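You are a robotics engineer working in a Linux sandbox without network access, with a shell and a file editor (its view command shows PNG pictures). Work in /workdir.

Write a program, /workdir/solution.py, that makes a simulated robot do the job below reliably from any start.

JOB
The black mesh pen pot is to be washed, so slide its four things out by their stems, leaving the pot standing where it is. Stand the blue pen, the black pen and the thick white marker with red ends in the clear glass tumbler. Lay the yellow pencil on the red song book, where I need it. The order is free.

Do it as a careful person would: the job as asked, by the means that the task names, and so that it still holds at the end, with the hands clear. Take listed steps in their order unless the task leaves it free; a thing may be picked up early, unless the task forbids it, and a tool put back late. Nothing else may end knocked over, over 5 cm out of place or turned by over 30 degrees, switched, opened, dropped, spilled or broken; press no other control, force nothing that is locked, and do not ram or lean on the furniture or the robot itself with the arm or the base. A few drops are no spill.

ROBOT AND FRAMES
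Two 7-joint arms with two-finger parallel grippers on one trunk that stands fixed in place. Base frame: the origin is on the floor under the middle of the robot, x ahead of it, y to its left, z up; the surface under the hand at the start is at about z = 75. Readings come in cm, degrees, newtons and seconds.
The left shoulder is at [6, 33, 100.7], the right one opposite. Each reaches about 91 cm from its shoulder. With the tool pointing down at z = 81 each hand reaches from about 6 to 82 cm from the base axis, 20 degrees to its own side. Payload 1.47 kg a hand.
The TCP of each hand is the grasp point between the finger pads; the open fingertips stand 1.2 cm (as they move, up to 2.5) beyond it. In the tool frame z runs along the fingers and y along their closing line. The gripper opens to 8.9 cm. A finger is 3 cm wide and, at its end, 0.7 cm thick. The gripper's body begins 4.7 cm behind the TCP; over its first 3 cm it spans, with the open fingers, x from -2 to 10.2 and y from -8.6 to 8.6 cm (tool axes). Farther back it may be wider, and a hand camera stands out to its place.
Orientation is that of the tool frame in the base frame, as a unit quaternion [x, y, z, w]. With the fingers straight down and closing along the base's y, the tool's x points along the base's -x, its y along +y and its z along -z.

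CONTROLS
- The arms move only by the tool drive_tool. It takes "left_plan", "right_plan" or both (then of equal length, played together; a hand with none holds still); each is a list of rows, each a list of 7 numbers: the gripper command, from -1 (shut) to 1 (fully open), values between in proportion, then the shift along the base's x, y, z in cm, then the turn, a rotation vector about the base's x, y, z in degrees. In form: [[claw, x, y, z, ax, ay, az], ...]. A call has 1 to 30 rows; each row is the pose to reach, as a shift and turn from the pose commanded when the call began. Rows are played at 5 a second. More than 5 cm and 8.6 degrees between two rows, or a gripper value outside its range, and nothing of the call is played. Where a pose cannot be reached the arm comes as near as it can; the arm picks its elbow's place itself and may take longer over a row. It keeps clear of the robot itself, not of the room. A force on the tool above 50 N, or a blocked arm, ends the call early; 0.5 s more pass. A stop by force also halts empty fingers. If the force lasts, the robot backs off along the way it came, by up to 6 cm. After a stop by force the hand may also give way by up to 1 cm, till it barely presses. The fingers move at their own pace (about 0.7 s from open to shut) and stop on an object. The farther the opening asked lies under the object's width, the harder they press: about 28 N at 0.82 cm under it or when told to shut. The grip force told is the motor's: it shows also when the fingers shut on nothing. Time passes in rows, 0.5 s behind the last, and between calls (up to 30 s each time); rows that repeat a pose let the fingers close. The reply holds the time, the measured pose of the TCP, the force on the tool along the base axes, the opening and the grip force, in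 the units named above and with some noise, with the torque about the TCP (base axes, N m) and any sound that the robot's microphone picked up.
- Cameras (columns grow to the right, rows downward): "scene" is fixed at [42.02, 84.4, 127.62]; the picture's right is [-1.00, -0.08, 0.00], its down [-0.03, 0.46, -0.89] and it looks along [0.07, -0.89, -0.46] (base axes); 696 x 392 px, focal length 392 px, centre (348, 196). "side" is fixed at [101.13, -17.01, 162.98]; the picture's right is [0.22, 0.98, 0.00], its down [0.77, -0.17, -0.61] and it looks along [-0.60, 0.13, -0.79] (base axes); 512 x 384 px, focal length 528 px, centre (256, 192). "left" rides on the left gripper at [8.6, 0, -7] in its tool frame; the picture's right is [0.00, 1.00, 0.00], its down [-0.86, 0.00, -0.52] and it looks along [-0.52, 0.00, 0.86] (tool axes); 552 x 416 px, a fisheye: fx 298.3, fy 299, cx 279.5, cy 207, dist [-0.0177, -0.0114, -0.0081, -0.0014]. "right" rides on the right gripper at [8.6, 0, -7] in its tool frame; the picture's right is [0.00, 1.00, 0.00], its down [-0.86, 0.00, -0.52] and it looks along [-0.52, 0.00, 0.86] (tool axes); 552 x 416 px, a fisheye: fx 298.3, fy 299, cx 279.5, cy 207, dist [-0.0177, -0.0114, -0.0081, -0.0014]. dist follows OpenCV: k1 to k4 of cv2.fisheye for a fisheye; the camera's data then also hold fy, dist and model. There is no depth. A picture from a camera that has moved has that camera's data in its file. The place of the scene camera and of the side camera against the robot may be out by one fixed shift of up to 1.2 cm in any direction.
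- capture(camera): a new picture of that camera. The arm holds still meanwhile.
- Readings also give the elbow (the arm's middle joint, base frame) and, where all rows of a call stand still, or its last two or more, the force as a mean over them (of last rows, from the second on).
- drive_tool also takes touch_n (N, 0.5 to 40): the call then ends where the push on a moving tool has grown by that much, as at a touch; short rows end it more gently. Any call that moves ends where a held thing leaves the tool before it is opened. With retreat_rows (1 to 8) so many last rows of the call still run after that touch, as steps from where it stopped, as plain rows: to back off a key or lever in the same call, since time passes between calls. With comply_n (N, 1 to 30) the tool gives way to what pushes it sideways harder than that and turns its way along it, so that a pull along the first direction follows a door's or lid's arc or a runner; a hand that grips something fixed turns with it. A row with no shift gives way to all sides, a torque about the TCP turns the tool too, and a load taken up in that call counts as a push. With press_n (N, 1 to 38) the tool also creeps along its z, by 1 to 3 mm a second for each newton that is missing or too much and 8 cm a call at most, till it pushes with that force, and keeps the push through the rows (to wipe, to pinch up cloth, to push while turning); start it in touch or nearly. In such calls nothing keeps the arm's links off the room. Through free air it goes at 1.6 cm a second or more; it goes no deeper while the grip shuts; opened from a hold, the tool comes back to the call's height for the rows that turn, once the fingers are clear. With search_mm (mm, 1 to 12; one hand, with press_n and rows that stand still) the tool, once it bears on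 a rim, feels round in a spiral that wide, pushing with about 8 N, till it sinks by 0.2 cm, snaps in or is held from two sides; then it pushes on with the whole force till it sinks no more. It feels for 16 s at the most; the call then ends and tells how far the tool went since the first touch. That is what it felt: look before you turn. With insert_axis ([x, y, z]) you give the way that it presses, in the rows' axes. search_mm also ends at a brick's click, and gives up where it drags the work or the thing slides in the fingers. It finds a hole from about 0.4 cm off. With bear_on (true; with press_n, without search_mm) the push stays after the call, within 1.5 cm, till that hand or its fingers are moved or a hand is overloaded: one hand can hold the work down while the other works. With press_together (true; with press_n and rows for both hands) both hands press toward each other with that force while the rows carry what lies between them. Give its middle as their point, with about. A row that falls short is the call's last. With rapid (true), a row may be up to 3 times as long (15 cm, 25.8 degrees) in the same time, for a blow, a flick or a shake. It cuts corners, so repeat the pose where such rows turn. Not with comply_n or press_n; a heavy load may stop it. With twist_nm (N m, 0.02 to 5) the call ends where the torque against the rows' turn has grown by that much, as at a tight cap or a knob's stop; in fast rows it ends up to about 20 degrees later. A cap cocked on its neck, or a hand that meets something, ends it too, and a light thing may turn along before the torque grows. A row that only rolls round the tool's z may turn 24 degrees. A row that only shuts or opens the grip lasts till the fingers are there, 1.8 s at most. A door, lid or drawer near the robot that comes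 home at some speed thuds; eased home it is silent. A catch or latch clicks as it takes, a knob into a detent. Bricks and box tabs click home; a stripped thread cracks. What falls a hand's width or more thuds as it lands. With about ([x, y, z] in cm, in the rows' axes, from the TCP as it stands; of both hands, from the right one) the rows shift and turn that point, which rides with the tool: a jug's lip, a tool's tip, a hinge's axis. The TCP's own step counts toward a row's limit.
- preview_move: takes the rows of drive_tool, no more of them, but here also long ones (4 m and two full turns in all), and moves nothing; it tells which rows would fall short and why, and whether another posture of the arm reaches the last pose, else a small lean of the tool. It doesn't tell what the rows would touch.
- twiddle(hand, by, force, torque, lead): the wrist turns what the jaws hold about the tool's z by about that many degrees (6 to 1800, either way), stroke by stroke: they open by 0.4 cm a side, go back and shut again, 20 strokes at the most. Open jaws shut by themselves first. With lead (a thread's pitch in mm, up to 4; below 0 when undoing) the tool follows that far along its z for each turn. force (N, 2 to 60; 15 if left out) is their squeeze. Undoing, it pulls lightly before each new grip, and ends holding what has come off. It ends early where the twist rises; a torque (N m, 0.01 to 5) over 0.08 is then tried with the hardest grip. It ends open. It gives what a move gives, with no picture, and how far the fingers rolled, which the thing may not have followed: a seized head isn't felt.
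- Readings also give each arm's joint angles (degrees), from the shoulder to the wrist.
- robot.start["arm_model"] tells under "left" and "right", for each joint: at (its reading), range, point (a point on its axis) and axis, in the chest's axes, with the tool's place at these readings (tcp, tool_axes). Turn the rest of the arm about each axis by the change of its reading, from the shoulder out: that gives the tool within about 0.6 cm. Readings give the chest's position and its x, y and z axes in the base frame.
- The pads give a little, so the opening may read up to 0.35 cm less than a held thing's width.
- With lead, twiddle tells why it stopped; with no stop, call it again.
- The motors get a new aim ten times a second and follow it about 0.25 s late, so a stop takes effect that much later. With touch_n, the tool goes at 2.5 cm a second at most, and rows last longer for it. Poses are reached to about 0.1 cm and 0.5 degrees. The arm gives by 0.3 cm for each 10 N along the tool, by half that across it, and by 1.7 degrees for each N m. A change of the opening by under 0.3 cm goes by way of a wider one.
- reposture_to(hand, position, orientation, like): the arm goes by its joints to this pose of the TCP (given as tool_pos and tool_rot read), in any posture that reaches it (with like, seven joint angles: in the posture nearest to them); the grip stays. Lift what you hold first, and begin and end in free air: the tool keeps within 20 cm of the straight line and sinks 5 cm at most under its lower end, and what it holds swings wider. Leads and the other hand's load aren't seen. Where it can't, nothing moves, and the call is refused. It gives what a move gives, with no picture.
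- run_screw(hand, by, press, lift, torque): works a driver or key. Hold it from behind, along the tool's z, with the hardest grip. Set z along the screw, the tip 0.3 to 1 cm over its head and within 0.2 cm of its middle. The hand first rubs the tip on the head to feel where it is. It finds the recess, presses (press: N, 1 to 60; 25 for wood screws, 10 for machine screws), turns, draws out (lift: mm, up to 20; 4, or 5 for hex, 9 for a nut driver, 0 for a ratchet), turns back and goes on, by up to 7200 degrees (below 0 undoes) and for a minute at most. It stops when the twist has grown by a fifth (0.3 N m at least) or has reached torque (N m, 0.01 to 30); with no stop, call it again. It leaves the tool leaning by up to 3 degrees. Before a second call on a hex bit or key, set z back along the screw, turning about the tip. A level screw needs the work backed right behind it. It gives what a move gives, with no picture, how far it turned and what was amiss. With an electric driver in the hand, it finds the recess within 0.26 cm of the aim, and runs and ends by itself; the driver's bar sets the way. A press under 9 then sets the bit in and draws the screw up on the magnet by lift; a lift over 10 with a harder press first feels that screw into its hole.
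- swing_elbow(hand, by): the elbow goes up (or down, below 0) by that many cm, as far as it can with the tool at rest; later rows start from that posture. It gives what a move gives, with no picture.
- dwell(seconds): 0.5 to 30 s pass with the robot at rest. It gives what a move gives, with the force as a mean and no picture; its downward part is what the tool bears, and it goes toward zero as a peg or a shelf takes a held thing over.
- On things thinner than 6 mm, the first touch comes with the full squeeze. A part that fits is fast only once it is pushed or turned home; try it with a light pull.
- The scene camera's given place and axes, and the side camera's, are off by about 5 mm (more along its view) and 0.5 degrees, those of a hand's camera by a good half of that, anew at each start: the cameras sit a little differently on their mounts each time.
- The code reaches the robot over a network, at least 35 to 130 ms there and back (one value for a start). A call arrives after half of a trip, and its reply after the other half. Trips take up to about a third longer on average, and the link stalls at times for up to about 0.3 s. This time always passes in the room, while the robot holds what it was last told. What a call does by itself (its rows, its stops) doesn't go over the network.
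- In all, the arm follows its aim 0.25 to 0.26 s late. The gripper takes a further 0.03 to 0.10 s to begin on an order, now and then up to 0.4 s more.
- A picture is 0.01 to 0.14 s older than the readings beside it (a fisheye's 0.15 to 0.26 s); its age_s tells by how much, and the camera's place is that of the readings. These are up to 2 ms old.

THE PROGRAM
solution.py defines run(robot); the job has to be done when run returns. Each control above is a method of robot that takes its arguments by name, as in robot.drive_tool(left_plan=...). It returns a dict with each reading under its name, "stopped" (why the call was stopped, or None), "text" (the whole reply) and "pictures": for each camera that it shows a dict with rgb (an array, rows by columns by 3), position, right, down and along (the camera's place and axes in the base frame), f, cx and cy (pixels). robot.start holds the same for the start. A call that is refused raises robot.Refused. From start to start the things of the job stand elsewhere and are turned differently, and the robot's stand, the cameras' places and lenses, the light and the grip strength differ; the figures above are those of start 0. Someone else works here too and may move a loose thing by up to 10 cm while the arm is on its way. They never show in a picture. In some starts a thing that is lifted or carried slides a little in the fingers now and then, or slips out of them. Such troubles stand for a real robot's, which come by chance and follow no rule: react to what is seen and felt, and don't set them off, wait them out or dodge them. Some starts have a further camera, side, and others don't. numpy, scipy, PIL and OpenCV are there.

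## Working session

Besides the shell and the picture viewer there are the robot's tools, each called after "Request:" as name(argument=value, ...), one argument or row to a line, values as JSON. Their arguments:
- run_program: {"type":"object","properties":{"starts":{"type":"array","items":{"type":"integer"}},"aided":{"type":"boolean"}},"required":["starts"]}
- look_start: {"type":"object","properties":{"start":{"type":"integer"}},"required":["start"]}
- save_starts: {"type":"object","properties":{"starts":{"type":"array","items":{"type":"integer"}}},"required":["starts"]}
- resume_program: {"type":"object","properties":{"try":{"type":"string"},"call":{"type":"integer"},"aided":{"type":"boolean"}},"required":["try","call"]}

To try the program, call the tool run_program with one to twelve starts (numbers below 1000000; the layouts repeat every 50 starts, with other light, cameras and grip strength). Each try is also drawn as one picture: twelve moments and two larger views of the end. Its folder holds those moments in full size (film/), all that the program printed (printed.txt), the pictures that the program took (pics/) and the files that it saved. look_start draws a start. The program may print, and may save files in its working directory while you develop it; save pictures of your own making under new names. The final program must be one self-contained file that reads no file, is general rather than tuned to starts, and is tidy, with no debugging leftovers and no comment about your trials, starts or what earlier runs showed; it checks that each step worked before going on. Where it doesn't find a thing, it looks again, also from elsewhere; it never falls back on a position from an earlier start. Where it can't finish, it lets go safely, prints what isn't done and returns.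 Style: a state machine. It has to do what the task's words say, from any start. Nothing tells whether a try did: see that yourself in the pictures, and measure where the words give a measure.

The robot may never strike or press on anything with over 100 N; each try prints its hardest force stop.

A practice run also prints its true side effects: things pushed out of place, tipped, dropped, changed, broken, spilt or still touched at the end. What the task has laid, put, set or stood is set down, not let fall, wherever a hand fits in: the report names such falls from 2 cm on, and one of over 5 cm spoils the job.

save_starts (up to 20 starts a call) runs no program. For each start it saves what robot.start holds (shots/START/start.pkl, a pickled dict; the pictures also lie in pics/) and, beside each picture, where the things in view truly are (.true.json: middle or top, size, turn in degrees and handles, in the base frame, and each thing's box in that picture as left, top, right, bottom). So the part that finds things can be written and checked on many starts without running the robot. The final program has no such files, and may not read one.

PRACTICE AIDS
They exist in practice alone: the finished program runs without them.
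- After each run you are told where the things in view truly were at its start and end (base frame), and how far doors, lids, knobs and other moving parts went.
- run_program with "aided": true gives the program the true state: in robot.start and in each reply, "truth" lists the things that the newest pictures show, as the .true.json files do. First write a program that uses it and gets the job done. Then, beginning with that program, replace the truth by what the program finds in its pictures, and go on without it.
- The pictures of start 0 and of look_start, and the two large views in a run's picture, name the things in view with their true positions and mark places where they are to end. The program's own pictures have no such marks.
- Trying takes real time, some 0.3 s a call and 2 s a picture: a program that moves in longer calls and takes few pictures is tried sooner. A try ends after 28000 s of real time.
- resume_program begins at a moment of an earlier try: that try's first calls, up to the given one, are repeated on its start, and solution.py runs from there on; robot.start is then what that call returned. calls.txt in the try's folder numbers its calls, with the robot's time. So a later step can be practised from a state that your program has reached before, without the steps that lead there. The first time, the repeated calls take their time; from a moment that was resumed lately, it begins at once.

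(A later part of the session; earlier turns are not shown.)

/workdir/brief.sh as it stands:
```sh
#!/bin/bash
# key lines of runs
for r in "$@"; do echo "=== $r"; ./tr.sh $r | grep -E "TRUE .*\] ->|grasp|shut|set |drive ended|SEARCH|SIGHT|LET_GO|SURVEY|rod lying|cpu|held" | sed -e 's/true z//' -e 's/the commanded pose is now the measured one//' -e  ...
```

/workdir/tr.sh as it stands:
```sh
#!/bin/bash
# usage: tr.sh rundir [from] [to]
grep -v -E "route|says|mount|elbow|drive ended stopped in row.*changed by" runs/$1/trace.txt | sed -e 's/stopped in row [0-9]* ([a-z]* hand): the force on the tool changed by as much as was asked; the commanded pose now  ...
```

```bash
cd /workdir; ./brief.sh 010_start9; ./brief.sh 010_start11; ./tr.sh 010_start11 | grep -E "rod in pot|ready" | cut -c1-150 | head -32
```

```text
=== 010_start9
[ 0.0 0] ## SURVEY None
[ 79.7 48] grasp marker right roll 105 slant 12 dist 1.0 across -0.6 depth 1.00 room 0.74
[ 92.5 53] shut 1.66 [0.05 0.08 0.13]
[ 99.9 56] held slide -0.4 score 0.63 at0 0.61 w 1.66 ERR [-0.13 0. 0.27] [87.8, 101.5] yaw -172.0 tilt 83
[107.0 58] set TOUCH [-0.02 -0. 0.53] w 1.66
[148.8 88] grasp blue pen right roll 270 slant 0 dist 2.5 across 0.0 depth 1.00 room 0.91
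[166.0 93] shut 1.01 [0.08 0. 0.01]
[172.2 95] drive ended stopped in row 13 (right hand): the held thing left the tool; [ 44.62 -31. 100.87] goal [ 42.96 -33.15 100.73] [ -8.7 -17.8 14.
[172.2 95] ## SEARCH blue pen
[207.4 115] rod lying 4 blue pen score -0.16 mid [ 28.58 -23.05 80.92] axis [-0.54 -0.24 -0.81] ERR [-33.92 -19.35 -1.58] [75.3, 89.6] yaw -154.0 tilt 91
[236.5 131] rod lying 6 blue pen score -0.07 mid [ 40.77 -39.11 75.59] axis [-0.18 0.98 0.01] ERR [-21.73 -35.41 -6.91] [75.3, 89.6] yaw -154.0 tilt 91
[253.1 143] grasp pencil left roll 135 slant 65 dist 3.5 across 0.0 depth 1.50 room 0.79
[272.2 149] shut 0.74 [0.02 0.02 0. ]
[274.9 150] drive ended stopped in row 11 (left hand): the held thing left the tool; [63.49 -8.12 99.81] goal [ 63.86 -8.37 103.02] [ 61.4 33.1 -18.1 8
[274.9 150] ## SEARCH pencil
[292.0 162] grasp pencil left roll 150 slant 55 dist 2.5 across 0.0 depth 1.50 room 0.90
[305.3 167] shut 0.76 [-0.03 0.03 0.02]
[313.1 170] TRUE pen pot [60.0, -5.0, 79.9] -> [59.7, -4.9, 79.9] -89.0
[313.1 170] held slide 0.0 score 0.23 at0 0.23 w 0.76 ERR [-0. 0.21 0.04] [88.7, 90.9] yaw 92.0 tilt 164
[315.6 171] drive ended stopped in row 9 (left hand): the held thing left the tool; [53.71 13.1 87.77] goal [53.74 13.06 80.84] [ 59.4 32.3 -31.6 95.6 
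[315.6 171] set stopped in row 9 (left hand): the held thing left the tool; [-0.03 0.04 8.43] w 0.0
[317.5 172] ## SEARCH pencil
[333.3 181] rod lying 4 pencil score 0.51 mid [54.64 15.5 76.73] axis [-0.05 1. 0.01] ERR [ 0.04 0.3 -0.07] [76.2, 77.3] yaw 93.0 tilt 69
[333.3 181] grasp pencil left roll 180 slant 74 dist 3.5 across 0.0 depth 1.79 room 1.00
[376.6 201] grasp black pen right roll 135 slant 12 dist 2.0 across 0.0 depth 1.00 room 1.00
[387.3 205] shut 0.99 [0. 0.02 0.04]
[394.5 208] held slide -0.5 score 0.03 at0 0.02 w 0.99 ERR [ 0.01 -0.17 0.2 ] [87.9, 102.2] yaw -92.0 tilt 94
[401.9 210] set TOUCH [0.01 0.05 0.35] w 0.99
[425.7 227] ## SEARCH blue pen
[461.2 248] rod lying 4 blue pen score -0.15 mid [ 28.1 -23.81 80.69] axis [-0.17 0.62 -0.76] ERR [-14.8 9.89 -2.51] [76.0, 90.3] yaw -88.0 tilt 95
[480.4 262] rod lying 6 blue pen score -0.10 mid [ 27.65 -22.53 75.51] axis [ 0.99 -0.12 -0. ] ERR [-15.25 11.17 -7.69] [76.0, 90.3] yaw -88.0 tilt 95
[514.4 283] rod lying 4 pencil score 0.55 mid [54.6 15.94 76.66] axis [ 0.05 -1. 0. ] ERR [-0. 0.74 -0.14] [76.2, 77.3] yaw 93.0 tilt 69
[514.4 283] grasp pencil left roll 180 slant 90 dist 8.5 across 0.0 depth 2.30 room 1.00
[524.5 287] shut 0.7 [-0.05 0.03 0.04]
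[528.6 290] held slide 0.3 score 0.27 at0 0.25 w 0.70 ERR [-0.05 0.73 -0.09] [88.3, 90.1] yaw 92.0 tilt 69
[536.7 292] set TOUCH [ 0.02 -0.04 -0.44] w 0.72
[556.2 304] rod lying 4 blue pen score -0.19 mid [46.16 14.95 75.51] axis [-0.02 1. -0. ] ERR [ 3.26 48.65 -7.69] [76.0, 90.3] yaw -88.0 tilt 95
[556.2 304] rod lying 4 pencil score 0.39 mid [53.52 19.52 76.73] axis [-0.04 1. 0. ] ERR [ 0.02 0.32 -0.07] [76.4, 77.2] yaw 92.0 tilt 90
[566.8 306] ## SEARCH blue pen
[600.5 327] rod lying 4 blue pen score -0.16 mid [ 28.8 -24.2 81.26] axis [-0.5 -0.26 -0.83] ERR [-14.1 9.5 -1.94] [76.0, 90.3] yaw -88.0 tilt 95
[615.4 337] rod lying 4 blue pen score -0.00 mid [28.05 3.26 75.5 ] axis [ 0.01 1. -0. ] ERR [-14.85 36.96 -7.7 ] [76.0, 90.3] yaw -88.0 tilt 95
[673.8 367] cpu 45.024796929
=== 010_start11
[ 0.0 0] ## SURVEY None
[ 78.7 49] grasp marker right roll 105 slant 12 dist 1.0 across -0.6 depth 1.00 room 0.84
[ 91.1 54] shut 1.66 [ 0.05 0.02 -0.04]
[ 98.4 57] held slide -0.2 score 0.54 at0 0.52 w 1.66 ERR [-0.03 -0.08 -0.09] [87.9, 101.7] yaw -161.0 tilt 82
[105.8 59] set TOUCH [-0. -0.03 0.24] w 1.66
[145.4 89] grasp blue pen right roll 90 slant 12 dist 2.0 across 0.0 depth 1.00 room 0.98
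[157.7 94] shut 1.0 [-0.16 -0.13 0.17]
[164.4 97] held slide 0.1 score 0.26 at0 0.26 w 1.00 ERR [ 0.08 -0.18 0.16] [87.8, 102.1] yaw 88.0 tilt 96
[171.6 99] set TOUCH [ 0.04 -0.04 0.42] w 1.0
[223.1 132] no grasp pencil left best -inf -0.021764028072357222
[223.1 132] no grasp pencil right best -inf -0.021764028072357222
[252.2 146] no grasp black pen right best -inf -0.033781968355178826
[252.2 146] no grasp black pen left best -inf -0.033781968355178826
[283.1 162] no grasp pencil left best -inf -0.02396171092987065
[283.1 162] no grasp pencil right best -inf -0.02396171092987065
[314.8 178] grasp black pen right roll 345 slant 0 dist 1.0 across 0.6 depth 1.00 room 0.07
[324.3 183] shut 0.01 [-0.05 0.19 0.12]
[343.7 198] no grasp black pen right best -inf -0.12840160012245178
[343.7 198] no grasp black pen left best -inf -0.12840160012245178
[368.8 212] no grasp pencil left best -inf -0.22400655150413518
[368.8 212] no grasp pencil right best -inf -0.22400655150413518
[398.4 227] no grasp black pen right best -inf -0.07269301295280456
[398.4 227] no grasp black pen left best -inf -0.07269301295280456
[429.8 243] no grasp pencil left best -inf -0.13123102784156804
[429.8 243] no grasp pencil right best -inf -0.13123102784156804
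[461.3 258] ## SEARCH black pen
[492.8 278] rod lying 4 black pen score 0.01 mid [56.35 1.69 81.97] axis [-0.26 -0.08 0.96] ERR [ 0.55 -2.61 0.67] [75.1, 87.5] yaw 84.0 tilt 57
[520.9 295] rod lying 6 black pen score -0.00 mid [83.32 46.56 75.5 ] axis [ 0.02 1. -0. ] ERR [27.52 42.26 -5.8 ] [75.1, 87.5] yaw 84.0 tilt 57
[567.8 318] rod lying 4 black pen score -0.08 mid [59.07 33.58 82.56] axis [0.02 0.26 0.96] ERR [ 3.27 29.28 1.26] [75.1, 87.5] yaw 84.0 tilt 57
[577.9 320] cpu 43.104448366
[ 78.7  49] rod in pot marker score 0.37 mid [55.34  6.57 82.1 ] axis [-0.    0.01 -1.  ] ERR [ 0.14 -0.03  0.  ] true z [75.4, 88.9] yaw 17.0 tilt 90
[ 78.7  49] rod in pot blue pen score 0.39 mid [55.09  2.21 82.64] axis [-0.01  0.12 -0.99] ERR [0.19 0.01 0.14] true z [75.3, 89.6] yaw 92.0 tilt 97
[ 78.7  49] rod in pot pencil score 0.30 mid [57.85  3.39 83.87] axis [-0.12  0.06 -0.99] ERR [ 0.05 -0.01 -0.03] true z [75.3, 92.5] yaw 151.0 tilt 9
[ 78.7  49] rod in pot black pen score 0.09 mid [57.86  7.18 82.48] axis [-0.05  0.09 -0.99] ERR [ 0.36  0.88 -0.02] true z [75.3, 89.6] yaw -154.0 ti
[ 85.9  52]    ready score 0.58
[145.4  89] rod in pot blue pen score 0.41 mid [55.07  2.22 82.7 ] axis [-0.01  0.12 -0.99] ERR [0.17 0.02 0.2 ] true z [75.3, 89.6] yaw 92.0 tilt 97
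[145.4  89] rod in pot pencil score 0.38 mid [57.9   3.4  83.87] axis [-0.11  0.07 -0.99] ERR [ 0.1  -0.   -0.03] true z [75.3, 92.5] yaw 151.0 tilt 9
[145.4  89] rod in pot black pen score 0.17 mid [57.25  6.36 82.37] axis [-0.15 -0.04 -0.99] ERR [-0.25  0.06 -0.13] true z [75.3, 89.6] yaw -154.0 ti
[152.5  92]    ready score 0.45
[223.1 132] rod in pot pencil score 0.49 mid [55.45  3.55 82.4 ] axis [-0.04  0.57 -0.82] ERR [-0.05  0.05 -0.1 ] true z [75.2, 89.7] yaw 95.0 tilt 97
[223.1 132] rod in pot black pen score 0.12 mid [56.52  4.55 81.47] axis [-0.03  0.51 -0.86] ERR [-0.08  0.05  0.07] true z [75.1, 87.8] yaw 93.0 tilt
[252.2 146] rod in pot pencil score 0.44 mid [55.59  3.67 82.35] axis [-0.04  0.58 -0.81] ERR [ 0.09  0.17 -0.15] true z [75.2, 89.7] yaw 95.0 tilt 97
[252.2 146] rod in pot black pen score 0.07 mid [56.89  3.63 81.96] axis [-0.13 -0.34  0.93] ERR [ 0.29 -0.87  0.56] true z [75.1, 87.8] yaw 93.0 tilt
[283.1 162] rod in pot pencil score 0.49 mid [55.48  3.53 82.37] axis [-0.04  0.58 -0.82] ERR [-0.02  0.03 -0.13] true z [75.2, 89.7] yaw 95.0 tilt 97
[283.1 162] rod in pot black pen score 0.12 mid [56.45  4.14 81.64] axis [-0.04  0.46 -0.89] ERR [-0.15 -0.36  0.24] true z [75.1, 87.8] yaw 93.0 tilt
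[314.8 178] rod in pot pencil score 0.45 mid [55.59  3.65 82.37] axis [-0.04  0.58 -0.82] ERR [ 0.09  0.15 -0.13] true z [75.2, 89.7] yaw 95.0 tilt 97
[314.8 178] rod in pot black pen score 0.07 mid [57.07  3.27 82.07] axis [-0.18 -0.27  0.95] ERR [ 0.47 -1.23  0.67] true z [75.1, 87.8] yaw 93.0 tilt
[319.1 181]    ready score -0.05
[343.7 198] rod in pot pencil score 0.39 mid [54.7   3.69 82.38] axis [ 0.06  0.57 -0.82] ERR [ 0.1   0.29 -0.12] true z [75.2, 89.7] yaw 85.0 tilt 94
[343.7 198] rod in pot black pen score 0.06 mid [55.96  3.88 81.55] axis [-0.13 -0.48  0.87] ERR [ 0.16 -0.42  0.25] true z [75.1, 87.5] yaw 84.0 tilt
[368.8 212] rod in pot pencil score 0.45 mid [54.61  3.64 82.42] axis [ 0.06  0.57 -0.82] ERR [ 0.01  0.24 -0.08] true z [75.2, 89.7] yaw 85.0 tilt 94
[368.8 212] rod in pot black pen score 0.11 mid [55.72  4.34 81.46] axis [ 0.1   0.5  -0.86] ERR [-0.08  0.04  0.16] true z [75.1, 87.5] yaw 84.0 tilt
[398.4 227] rod in pot pencil score 0.40 mid [54.71  3.64 82.36] axis [ 0.06  0.58 -0.82] ERR [ 0.11  0.24 -0.14] true z [75.2, 89.7] yaw 85.0 tilt 94
[398.4 227] rod in pot black pen score 0.07 mid [56.09  3.15 81.98] axis [-0.22 -0.28  0.93] ERR [ 0.29 -1.15  0.68] true z [75.1, 87.5] yaw 84.0 tilt
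[429.8 243] rod in pot pencil score 0.45 mid [54.6   3.65 82.28] axis [ 0.05  0.57 -0.82] ERR [-0.    0.25 -0.22] true z [75.2, 89.7] yaw 85.0 tilt 94
[429.8 243] rod in pot black pen score 0.11 mid [55.61  4.05 81.68] axis [ 0.06  0.45 -0.89] ERR [-0.19 -0.25  0.38] true z [75.1, 87.5] yaw 84.0 tilt
[461.3 258] rod in pot pencil score 0.40 mid [54.7   3.65 82.36] axis [ 0.06  0.58 -0.82] ERR [ 0.1   0.25 -0.14] true z [75.2, 89.7] yaw 85.0 tilt 94
[461.3 258] rod in pot black pen score 0.06 mid [56.16  3.06 81.99] axis [ 0.25  0.26 -0.93] ERR [ 0.36 -1.24  0.69] true z [75.1, 87.5] yaw 84.0 tilt
[478.0 270] rod in pot pencil score 0.41 mid [54.74  3.65 82.36] axis [ 0.06  0.58 -0.82] ERR [ 0.14  0.25 -0.14] true z [75.2, 89.7] yaw 85.0 tilt 94
[478.0 270] rod in pot black pen score 0.05 mid [56.16  3.   82.02] axis [-0.24 -0.26  0.94] ERR [ 0.36 -1.3   0.72] true z [75.1, 87.5] yaw 84.0 tilt
```

```bash
cd /workdir && ls && wc -l src/*.py && cat src/a_base.py
```

```text
brief.sh
build.py
c1.pkl
c2.pkl
cal0.py
cal1.py
devlib.py
ed.py
exp1.py
lib2.py
m2.py
mont.py
o1.txt
o2.txt
old
pics
prof.py
px1.pkl
px2.pkl
ring2.pkl
runs
shots
solution.py
src
start0
summ.py
t_black.py
t_cache.py
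t_col.py
t_dbg.py
t_desk.py
t_false.py
t_insp.py
t_lying.py
t_prof.py
t_px.py
t_ring.py
t_ring2.py
t_see.py
t_survey.py
t_there.py
tr.sh
v
  256 src/a_base.py
  357 src/b_see.py
  444 src/c_move.py
  459 src/d_job.py
   64 src/exp2.py
   69 src/kin.py
   61 src/z_dev.py
 1710 total
"""Empty the pen pot: stand the three pens in the tumbler, lay the pencil on the song book.

Lengths are in cm, angles in degrees and forces in newtons, all in the base frame unless a
name says otherwise. A pose is a pair: the TCP's place and the tool's axes as matrix columns.
"""
from collections import Counter
from dataclasses import dataclass, replace
from enum import Enum, auto
from functools import partial
from itertools import product

import cv2
import numpy as np
from scipy.optimize import least_squares
from scipy.spatial.transform import Rotation

DESK = 75.0
WORK_AREA = np.array([[28.0, -64.0], [84.0, 64.0]])
UP = np.array([0.0, 0.0, 1.0])
FINE = 0.125

TOOL_DOWN = np.diag([-1.0, 1.0, -1.0])
CAMERA_AT = np.array([8.6, 0.0, -7.0])
CAMERA_LOOKS = np.array([-0.517, 0.0, 0.856])
CAMERA_PITCH = 58.9
FULL_OPENING = 8.9

RANDOM = np.random.default_rng(0)


# ---------------------------------------------------------------- geometry

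def unit(v):
    v = np.asarray(v, float)
    return v / (np.linalg.norm(v, axis=-1, keepdims=True) + 1e-12)


def heading(angle):
    """Level unit vectors at these angles from the base's x."""
    a = np.radians(angle)
    return np.stack([np.cos(a), np.sin(a), np.zeros_like(a)], -1)


def turn(vector):
    """Rotation matrices of rotation vectors."""
    vector = np.asarray(vector, float)
    flat = Rotation.from_rotvec(vector.reshape(-1, 3), degrees=True).as_matrix()
    return flat.reshape(vector.shape + (3,))


def turn_between(start, end):
    """Rotation vectors that take the first orientations to the second."""
    delta = end @ np.swapaxes(start, -1, -2)
    flat = Rotation.from_matrix(delta.reshape(-1, 3, 3)).as_rotvec(degrees=True)
    return flat.reshape(delta.shape[:-1])


def rotate(R, v):
    return (R @ np.asarray(v, float)[..., None])[..., 0]


def tool_axes(yaw, tilt):
    """The tool pointing down, tilted towards the heading yaw, with its camera behind it."""
    return turn([0, 0, yaw]) @ turn([0, -tilt, 0]) @ TOOL_DOWN


def grid(low, high, step):
    """Points that fill a box, in an array shaped like the box."""
    ticks = [np.arange(a, b + 1e-6, step) for a, b in zip(low, high)]
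    return np.stack(np.meshgrid(*ticks, indexing="ij"), -1)


def spheres(points, radius):
    """Rows of (x, y, z, radius)."""
    return np.column_stack([points, np.full(len(points), radius)])


def apart(a, b):
    """The distance between places, seen from above."""
    return np.linalg.norm(a[..., :2] - b[..., :2], axis=-1)


def ramp(value, zero, one):
    return np.clip((value - zero) / (one - zero), 0, 1)


def climb(score, start, spread, rounds=14, samples=90):
    """Maximise a vectorised score near a guess; gives the best vector and its score."""
    centre, spread = np.array(start, float), np.array(spread, float)
    best = centre
    for _ in range(rounds):
        trials = centre + RANDOM.normal(size=(samples, len(centre))) * spread
        trials[:2] = best, centre
        scores = score(trials)
        elite = trials[np.argsort(-scores)[:samples // 7]]
        spread = 0.4 * spread + 0.6 * np.sqrt(((elite - centre) ** 2).mean(0))
        best, centre = elite[0], elite.mean(0)
    return best, float(scores.max())


# ---------------------------------------------------------------- the things

@dataclass(frozen=True)
class Kind:
    """A pen or pencil. Its bands are (from, to, colour), measured from its blunt end."""
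    name: str
    length: float
    radius: float
    bands: tuple
    goal: str

    @property
    def main_band(self):
        return max(self.bands, key=lambda band: band[1] - band[0])


MARKER = Kind("marker", 13.5, 0.87, ((0, 0.6, "red"), (0.6, 8.8, "white"), (8.8, 12.8, "red")), "tumbler")
BLUE_PEN = Kind("blue pen", 14.2, 0.5, ((0.8, 9.1, "blue"),), "tumbler")
BLACK_PEN = Kind("black pen", 14.2, 0.5, ((0.85, 12.7, "black"),), "tumbler")
PENCIL = Kind("pencil", 17.2, 0.38, ((2.1, 15.6, "yellow"),), "book")
KINDS = (MARKER, BLUE_PEN, PENCIL, BLACK_PEN)


@dataclass
class Rod:
    """Where a pen or pencil is: its blunt end, and the direction from there to its point."""
    kind: Kind
    end: np.ndarray
    axis: np.ndarray
    score: float = 0.0

    def at(self, distance):
        return self.end + np.asarray(distance, float)[..., None] * self.axis

    @property
    def middle(self):
        return self.at(self.kind.length / 2)

    @property
    def ends(self):
        return self.at([0, self.kind.length])

    @property
    def foot(self):
        return min(self.ends, key=lambda point: point[2])

    @property
    def head(self):
        return max(self.ends, key=lambda point: point[2])

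    def balls(self):
        """Spheres (x, y, z, radius) that fill the rod."""
        radius = self.kind.radius
        return spheres(self.at(np.linspace(radius / 2, self.kind.length - radius / 2, 24)), radius + 0.05)

    def in_tool(self, pose):
        return replace(self, end=(self.end - pose[0]) @ pose[1], axis=self.axis @ pose[1])

    def in_base(self, pose):
        return replace(self, end=pose[0] + pose[1] @ self.end, axis=pose[1] @ self.axis)


@dataclass
class Cup:
    """The pot or the tumbler: heights of its rim and inner floor, and its radii there."""
    name: str
    rim: float
    floor: float
    rim_radius: float
    floor_radius: float
    centre: np.ndarray = None

    def point(self, z):
        return np.array([*self.centre, z])

    def balls(self):
        """Spheres (x, y, z, radius) that outline the wall."""
        rings = [self.point(self.rim - drop) + self.rim_radius * heading(np.arange(0, 360, step))
                 for drop, step in ((0.05, 9), (2, 20), (4.5, 20), (7, 20))]
        return spheres(np.vstack(rings), 0.18)

    def dark_parts(self):
        """Spheres that cover the rim and, of the pot, also the floor."""
        rim = self.point(self.rim) + self.rim_radius * heading(np.arange(0, 360, 3))
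        if self.name != POT.name:
            return spheres(rim, 0.1)
        floor = grid([-4, -4, 0], [4, 4, 0], 0.4).reshape(-1, 3)
        floor = floor[np.linalg.norm(floor, axis=1) < self.floor_radius + 0.1]
        return spheres(np.vstack([rim, self.point(self.floor) + floor]), 0.24)

    def holds(self, rod):
        foot, head = rod.foot, rod.head
        return apart(foot, self.centre) < self.rim_radius and foot[2] < self.rim - 4 and head[2] > self.rim


POT = Cup("pot", DESK + 9.7, DESK + 0.35, 3.9, 3.7)
TUMBLER = Cup("tumbler", DESK + 9.2, DESK + 1.0, 3.92, 2.7)


@dataclass
class Book:
    """The song book; its yaw is the heading of its long side."""
    centre: np.ndarray
    yaw: float
    name = "book"
    top = DESK + 1.4
    half_size = np.array([10.5, 7.75])

    def point(self, z):
        return np.array([*self.centre, z])

    def inset(self, points):
        """How far inside the cover's edges these points lie, seen from above."""
        local = (points[..., :2] - self.centre) @ turn([0, 0, self.yaw])[:2, :2]
        return (self.half_size - np.abs(local)).min(-1)

    def holds(self, rod):
        return (self.inset(rod.ends).min() > -1 and self.inset(rod.middle) > 2
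                and rod.head[2] < self.top + 1.8)


# ---------------------------------------------------------------- the gripper's shape

def fingertip(opening):
    """How far beyond the TCP the fingertips stand; they ride on swinging links."""
    return np.sqrt(5.5 ** 2 - (opening / 2 - 0.9) ** 2) - 3.0


def gripper_boxes(opening, shut_to=None):
    """Low and high corners, in tool axes, of the boxes that fill the gripper's +y half.

    With shut_to they also fill the room that the fingers sweep while they shut so far.
    """
    outer = opening / 2
    inner = outer if shut_to is None else shut_to / 2
    tip = fingertip(opening)
    return np.array([
        [[-1.55, inner, tip - 2.1], [1.55, outer + 0.75, tip]],
        [[-1.6, inner, tip - 4.2], [1.6, outer + 1.4, tip - 2.1]],
        [[-1.8, inner + 0.2, tip - 5.4], [1.8, outer + 2.6, tip - 4.2]],
        [[-1.8, min(inner + 0.2, 1.2), -8.0], [1.8, outer + 4.2, tip - 5.4]],
        [[-2.3, 0, -7.7], [2.3, 5.2, -4.7]],
        [[-4.0, 0, -26.0], [4.0, 5.6, -7.7]],
        [[-6.6, 0, -13.0], [-3.0, 3.8, -7.7]],
        [[6.6, 0, -11.0], [11.0, 2.2, -5.2]],
        [[3.0, 0, -14.0], [9.0, 1.2, -8.0]],
    ])


def box_corners(boxes):
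    """The corners of the gripper's boxes and of their mirror images, box by box."""
    picks = np.array(list(product((0, 1), repeat=3)))
    corners = boxes[:, picks, np.arange(3)]
    return np.concatenate([corners, corners * [1, -1, 1]])
```

```bash
cd /workdir && cat src/b_see.py
```

```text
# ---------------------------------------------------------------- seeing

class View:
    """One picture of a hand camera, as maps of how well each pixel fits each colour."""

    def __init__(self, picture, mount, opening):
        """mount is the camera's shift and turn on its hand; calibrate() refines it in place."""
        self.picture, self.mount = picture, mount
        self.told_axes = np.column_stack([picture[key] for key in ("right", "down", "along")])
        self.open = self._open_pixels(opening)
        self.maps = self._colour_maps()

    @property
    def position(self):
        return self.picture["position"] + self.told_axes @ self.mount[:3]

    @property
    def axes(self):
        return self.told_axes @ turn(self.mount[3:])

    def _pixels(self, local):
        """Fisheye projection of points in the camera's axes."""
        lens = self.picture
        x, y, z = np.moveaxis(local.astype(np.float32), -1, 0)
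        off = np.hypot(x, y) + 1e-6
        angle = np.minimum(np.arctan2(off, z), 1.25)
        k1, k2, k3, k4 = map(float, lens["dist"])
        square = angle * angle
        scale = angle * (1 + square * (k1 + square * (k2 + square * (k3 + square * k4)))) / off
        return np.stack([lens["cx"] + lens["f"] * scale * x, lens["cy"] + lens["fy"] * scale * y], -1)

    def _open_pixels(self, opening):
        """1 where neither the gripper nor the lens's border hides the room."""
        lens = self.picture
        mask = np.zeros(lens["rgb"].shape[:2], np.uint8)
        cv2.circle(mask, (int(lens["cx"]), int(lens["cy"])), int(0.95 * lens["f"]), 1, -1)
        axes = np.column_stack([[0, 1, 0], np.cross(CAMERA_LOOKS, [0, 1, 0]), CAMERA_LOOKS])
        for corners in box_corners(gripper_boxes(opening)[:5]):
            outline = cv2.convexHull(self._pixels((corners - CAMERA_AT) @ axes).astype(np.int32))
            cv2.fillConvexPoly(mask, outline, 0)
        return cv2.erode(mask, np.ones((9, 9)), borderValue=0).astype(np.float32)

    def _colour_maps(self):
        """Colours are judged against the desk's wood, which takes out the light and the cast."""
        rgb = cv2.GaussianBlur(self.picture["rgb"].astype(np.float32), (0, 0), 0.7)
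        red, green, blue = np.moveaxis(np.log(rgb + 5), -1, 0)
        warm, cool = red - green, blue - green
        wood = (self.open > 0) & (np.abs(warm - 0.42) < 0.2) & (np.abs(cool + 0.62) < 0.3)
        if wood.sum() < 2000:
            wood = self.open > 0
        warm, cool = warm - np.median(warm[wood]), cool - np.median(cool[wood])
        self.light = np.log(rgb @ np.float32([0.3, 0.59, 0.11]) + 5)
        self.light -= np.percentile(self.light[wood], 35)
        grey = cool - warm
        self.warmth = -grey
        red, blue = ramp(warm, 0.25, 0.55), ramp(grey, 0.8, 1.25)
        yellow = ramp(-cool, 0.3, 0.75) * ramp(warm, 0.15, 0.05)
        white = ramp(grey, 0.25, 0.5) * ramp(grey, 1.2, 0.95) * ramp(self.light, -0.05, 0.35)
        plain = (1 - red) * (1 - blue) * (1 - yellow)
        maps = {
            "red": red,
            "yellow": yellow,
            "blue": blue,
            "white": white,
            "black": ramp(grey - self.light, 0.4, 1.15) * plain,
            "grey": ramp(grey, 0.25, 0.55),
            "wood": ramp(grey, 0.55, 0.35) * ramp(self.light, -1.0, -0.7) * plain,
            "plain": plain * (1 - white),
        }
        return {name: (values * self.open).astype(np.float32) for name, values in maps.items()}

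    def thin(self, colour):
        """The map of a colour without its broad patches."""
        disc = cv2.getStructuringElement(cv2.MORPH_ELLIPSE, (41, 41) if colour == "white" else (25, 25))
        return cv2.morphologyEx(self.maps[colour], cv2.MORPH_TOPHAT, disc)

    def discount(self, balls, colours=("black", "plain")):
        """Take the pixels that these spheres cover out of the evidence for these colours."""
        local = (balls[:, :3] - self.position) @ self.axes
        sizes = self.picture["f"] * balls[:, 3] / np.linalg.norm(local, axis=1)
        keep = np.ones_like(self.open)
        for pixel, size in zip(np.rint(self._pixels(local)).astype(int).tolist(), sizes):
            cv2.circle(keep, pixel, int(size + 1), 0, -1)
        for colour in colours:
            self.maps[colour] *= keep

    def sample(self, images, points):
        """The values of up to four images where these points show, along a last axis."""
        pixels = self._pixels((points - self.position) @ self.axes).reshape(-1, 2)
        count = len(pixels)
        pixels = np.resize(pixels, (count // 1024 + 1, 1024, 2)).astype(np.float32)
        values = cv2.remap(np.dstack(images), pixels, None, cv2.INTER_LINEAR)
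        return values.reshape(-1, len(images))[:count].reshape(points.shape[:-1] + (len(images),))


def mean_seen(views, image_of, points, least=1.0):
    """The mean of a map at these points, over the views that show them."""
    total = sum(view.sample([image_of(view), view.open], points) for view in views)
    return total[..., 0] / np.maximum(total[..., 1], least)


def rim_scores(view, cup, points):
    """For each point of a fine grid as a cup's centre: how much of its rim is seen, and could be.

    The pot's rim is a colourless line on the warm wood, the tumbler's a thin dark one.
    """
    image, gap = (view.warmth, 0.45) if cup.name == POT.name else (view.light, 0.3)
    values, shows = np.moveaxis(view.sample([image, view.open], points), -1, 0)
    reach = int((cup.rim_radius + gap) / FINE) + 2
    values, shows = np.pad(values, reach), np.pad(cv2.erode(shows.copy(), np.ones((7, 7))), reach)
    rows, columns = points.shape[:2]

    def shifted(image, offset):
        row, column = reach + np.rint(offset[:2] / FINE).astype(int)
        return image[row:row + rows, column:column + columns]

    found, shown = 0.0, 0.0
    arcs = heading(np.arange(0, 360, 3.6)).reshape(-1, 5, 3)
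    for arc in arcs:
        inside, on, outside = (sum(shifted(values, spoke * (cup.rim_radius + off)) for spoke in arc) / len(arc)
                               for off in (-gap, 0, gap))
        line = ramp(np.minimum(inside, outside) - on, 0.04, 0.17)
        visible = shifted(shows, arc[2] * cup.rim_radius)
        found = found + visible * (line + cv2.dilate(line, np.ones((3, 3)))) / 2
        shown = shown + visible
    return np.array([found, shown]) / len(arcs)


def level_grid(near, reach, z, step):
    """A level grid round a point, or over the whole work area."""
    low, high = WORK_AREA if near is None else (near[:2] - reach, near[:2] + reach)
    return grid([*low, z], [*high, z], step)[:, :, 0]


def peak(scores, points):
    """The place and the value of the highest score on a grid."""
    best = np.unravel_index(scores.argmax(), scores.shape)
    return points[best][:2].copy(), scores[best]


def rim_near(view, cup, reach):
    """The best rim within reach of a cup's noted place: its centre, its score and its visible share."""
    points = level_grid(cup.centre, reach + cup.rim_radius + 0.6, cup.rim, FINE)
    found, shown = rim_scores(view, cup, points)
    near = apart(points, cup.centre) < reach
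    scores = cv2.GaussianBlur(found / (shown + 0.2), (0, 0), 0.7) * near
    return (*peak(scores, points), shown[near].mean())


def find_cup(views, cup, near=None, not_at=()):
    """Find a cup by its rim; the pot's floor is a grey disc, while the tumbler's shows the wood."""
    points = level_grid(near, 17, cup.rim, FINE)
    rims = [rim_scores(view, cup, points) for view in views]
    slack = np.ones((5, 5) if near is not None else (9, 9))
    found = sum((rim[0] + 2 * cv2.dilate(rim[0], slack)) / 3 for rim in rims)
    scores = found / (sum(rim[1] for rim in rims) + 0.4)
    points[..., 2] = cup.floor
    grey = mean_seen(views, lambda view: view.maps["grey"], points)
    radius = np.linalg.norm(grid([-5, -5], [5, 5], FINE), axis=-1)
    floor, around = (cv2.filter2D(grey, -1, part / part.sum(), borderType=cv2.BORDER_CONSTANT)
                     for part in (radius < 3.7, (radius > 4.2) & (radius < 5)))
    scores *= ramp(floor - around, 0.1, 0.4) if cup.name == POT.name else ramp(floor - around, 0.55, 0.35)
    wood = cv2.blur(mean_seen(views, lambda view: view.maps["wood"], points), (141, 141))
    scores *= ramp(wood, 0.25, 0.45)
    for place in not_at:
        scores[apart(points, place) < 6] = 0
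    centre, score = peak(scores, points)
    trace('cup', cup.name, len(views), centre, 'score %.2f floor %.2f wood %.2f second %.2f' % (score, (floor - around).ravel()[scores.argmax()], wood.ravel()[scores.argmax()], scores[np.linalg.norm(points[..., :2] - centre, axis=-1) > 4].max()))
    return replace(cup, centre=centre) if score > 0.2 else None


def rim_sighting(views, cup):
    """A rim's height, and the told places, the told axes and the rays of the views of its middle."""
    rays = []
    for view in views:
        centre, score, _ = rim_near(view, cup, 1.5)
        if score > 0.3:
            ray = (np.array([*centre, cup.rim]) - view.position) @ view.axes
            rays.append((view.picture["position"], view.told_axes, ray))
    return (cup.rim, *map(np.array, zip(*rays))) if len(rays) > 2 else None


def rim_hits(mount, height, places, axes, rays):
    """Where the rays of a sighting meet the rim's level, if the camera is mounted so."""
    places, ways = places + axes @ mount[:3], rotate(axes @ turn(mount[3:]), rays)
    return (places + ways * (height - places[:, 2:]) / ways[:, 2:])[:, :2]


def calibrate(mount, sightings):
    """Refine a camera's mount in place, so that the rays of each sighting meet in one point."""
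    def misses(trial):
        hits = [rim_hits(trial, *sighting) for sighting in sightings]
        return np.concatenate([trial / 0.25] + [(hit - hit.mean(0)).ravel() / 0.08 for hit in hits])

    mount[:] = least_squares(misses, np.zeros(6), loss="soft_l1", f_scale=2.0).x


def cover_weights(book, points):
    """Weights that add up to 1 for a red cover on a desk that is not red."""
    inset = book.inset(points)
    weights = (inset > 0) * np.where(inset < 2.5, 1.0, 0.2) - 1.0 * ((inset <= 0) & (inset > -2.5))
    return weights / np.abs(weights).sum()


def redness(views, points):
    """1 where the views show red and -1 where they show wood; glare and other things give 0."""
    return mean_seen(views, lambda view: view.maps["red"] - view.maps["wood"], points)


def find_book(views, near=None):
    """Find the red rectangle of the book's cover."""
    points, offsets = level_grid(near, 30, Book.top, 0.5), grid([-17, -17], [17, 17], 0.5)
    red = redness(views, points)
    fits = []
    for yaw in range(0, 180, 4):
        weights = cover_weights(Book(np.zeros(2), yaw), offsets)
        centre, score = peak(cv2.filter2D(red, -1, weights, borderType=cv2.BORDER_CONSTANT), points)
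        fits.append((score, Book(centre, yaw)))
    score, book = max(fits, key=lambda fit: fit[0])
    trace('book', len(views), book, 'score %.2f' % score)
    return book if score > 0.3 else None


def still_there(view, thing):
    """Whether a view shows a cup or the book in its noted place; None if it cannot tell."""
    if thing.name == Book.name:
        points = level_grid(thing.centre, 17, Book.top, 0.5)
        weights, red = cover_weights(thing, points), redness([view], points)
        shown = np.abs(weights * red).sum()
        trace('   there? book %.2f shown %.2f' % ((weights * red).sum() / (shown + 1e-6), shown))
        return None if shown < 0.3 else bool((weights * red).sum() > 0.4 * shown)
    _, score, shown = rim_near(view, thing, 1.0)
    steep = unit(view.position - thing.point(thing.rim))[2] > 0.45
    trace('   there? %s %.2f shown %.2f' % (thing.name, score, shown), steep)
    return bool(score > 0.27) if shown > 0.35 and steep else None


def rod_scores(views, kind, ends, axes):
    """How well the views show a bar with this kind's bands and width at each trial place."""
    stations = np.arange(-1.4, kind.length + 1.5, 0.4)
    colours = sorted({band[2] for band in kind.bands})
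    wanted = np.zeros((len(stations), len(colours)))
    for start, stop, colour in kind.bands:
        wanted[(stations >= start) & (stations < stop), colours.index(colour)] = 1
    unwanted = np.outer(wanted.sum(1) == 0, [colour == kind.main_band[2] for colour in colours])
    flank = kind.radius + 0.3
    across = np.array([-flank, -0.6 * kind.radius, 0, 0.6 * kind.radius, flank])
    bulge = np.array([0, 0.8, 1, 0.8, 0]) * kind.radius
    spine = ends[:, None] + stations[:, None] * axes[:, None]
    total = 0.0
    for view in views:
        side = np.cross(axes, unit(view.position - spine[:, len(stations) // 2]))
        broadside, side = np.linalg.norm(side, axis=1), unit(side)
        lanes = across[:, None] * side[:, None] + bulge[:, None] * np.cross(side, axes)[:, None]
        telling = view.maps["plain"] if colours == ["black"] else view.open
        seen = view.sample([view.maps[colour] for colour in colours] + [telling],
                           spine[:, :, None] + lanes[:, None])
        visible = seen[:, :, 1:4, -1:].min(2)
        beside = seen[:, :, ::4, :-1]
        bar = seen[:, :, 1:4, :-1].mean(2) - 0.8 * beside.max(2) - 0.2 * beside.min(2)
        evidence = ((bar - 0.2) * wanted - np.maximum(bar, 0) * unwanted) * visible
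        total = total + evidence.sum((1, 2)) * ramp(broadside, 0.1, 0.6)
    return total / wanted.sum() / len(views)


def fit_rod(views, guess, spread, penalty):
    """Refine a rod's place; penalty(ends, axes) weighs against unlikely places."""
    kind = guess.kind
    across = unit(np.cross(guess.axis, [0.6, 0.7, 0.2]))
    frame = np.array([across, np.cross(guess.axis, across), guess.axis])

    def places(x):
        axes = unit(guess.axis + x[:, 3:] @ frame[:2] / 5)
        return guess.at(5) + x[:, :3] @ frame - 5 * axes, axes

    def score(x):
        return rod_scores(views, kind, *places(x)) - penalty(*places(x))

    best, value = climb(score, np.zeros(5), spread * np.array([1, 1, 2.5, 1, 1]))
    ends, axes = places(best[None])
    return Rod(kind, ends[0], axes[0], value)


def find_rod(views, kind, low, high, penalty):
    """The best fit of a rod inside a box: lines through the voxels of its colour, refined."""
    step = 0.4
    start, stop, colour = kind.main_band
    voxels = grid(low, high, step)
    evidence = mean_seen(views, lambda view: view.thin(colour), voxels, least=min(len(views), 2.0))
    order = np.argsort(-evidence, axis=None)[:900]
    seeds = voxels.reshape(-1, 3)[order]
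    chance = evidence.ravel()[order].astype(float) ** 4 + 1e-9
    first, second = seeds[RANDOM.choice(len(seeds), (2, 40000), p=chance / chance.sum())]
    span = np.linalg.norm(second - first, axis=1)
    usable = np.flatnonzero((span > 2) & (span < stop - start))[:12000]
    if not len(usable):
        return None
    axes = unit(second[usable] - first[usable])
    lead = start + RANDOM.random(len(usable)) * (stop - start - span[usable])
    ends = first[usable] - lead[:, None] * axes
    points = ends[:, None] + np.linspace(start, stop, 14)[:, None] * axes[:, None]
    cells = np.rint((points - low) / step).astype(int) + 1
    cells = np.clip(cells, 0, np.array(evidence.shape) + 1)
    rough = np.pad(evidence, 1)[tuple(np.moveaxis(cells, -1, 0))].mean(1) - penalty(ends, axes)
    keep = np.argsort(-rough)[:500]
    ends, axes = ends[keep], axes[keep]
    scores = rod_scores(views, kind, ends, axes) - penalty(ends, axes)
    fits = []
    for _ in range(3):
        best = scores.argmax()
        fits.append(fit_rod(views, Rod(kind, ends[best], axes[best]), 0.2, penalty))
        alike = (np.linalg.norm(ends - ends[best], axis=1) < 2) & (axes @ axes[best] > 0.97)
        scores[alike] = -9
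    return max(fits, key=lambda rod: rod.score)


def standing_in(cup, kind):
    """A penalty for the places of a rod that does not stand on this cup's floor."""
    def penalty(ends, axes):
        feet = ends + kind.length * axes * (axes[:, 2:] < 0)
        rise = (cup.rim - feet[:, 2:]) / np.maximum(np.abs(axes[:, 2:]), 0.3)
        at_rim = feet + rise * axes * np.sign(axes[:, 2:])
        outside = (np.maximum(apart(feet, cup.centre) - cup.floor_radius, 0)
                   + np.maximum(apart(at_rim, cup.centre) - cup.rim_radius, 0))
        return 0.05 * np.abs(feet[:, 2] - cup.floor) + 0.1 * outside
    return penalty


def lying_about(kind):
    """A penalty for the places of a rod that does not rest on the desk or the book.

    It is mild for a raised end: a fallen rod may lean on something, or have landed upright.
    """
    def penalty(ends, axes):
        low, high = np.sort(ends[:, 2:] + axes[:, 2:] * [0, kind.length], axis=1).T - DESK
        low, high = low - kind.radius * (1 - axes[:, 2] ** 2), high - kind.radius
        unsupported = np.abs(low - np.clip(low, 0, Book.top - DESK))
        return 0.1 * unsupported + 0.02 * np.clip(high - 1.4, 0, 3) + 0.004 * (np.abs(low) + np.abs(high))
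    return penalty


def find_others(views, book, cups):
    """Spheres over what is neither the desk's wood nor a thing of the job.

    The first set covers all of it, down to cables; the second stands for the bulk of broad things.
    """
    points = level_grid(None, 0, DESK, 0.5)
    wood, shown = np.moveaxis([view.sample([view.maps["wood"], view.open], points) for view in views], -1, 0)
    elsewhere = (book.inset(points) < -2) & np.all([apart(points, cup.centre) > 8 for cup in cups], axis=0)
    elsewhere &= shown.max(0) > 0.5
    marked = [cv2.dilate(np.uint8(other), np.ones((5, 5))) for other in (shown - wood > 0.5) | (shown < 0.5)]
    marked = elsewhere & np.all(marked, axis=0)
    broad = cv2.erode(np.uint8(elsewhere & (wood.max(0) < 0.5)), np.ones((7, 7)))
    bases = points[::4, ::4][broad[::4, ::4] > 0]
    return (spheres(points[::2, ::2][marked[::2, ::2]], 0.8),
            spheres(np.vstack([bases + 2 * UP, bases + 6 * UP]), 2.5))
```

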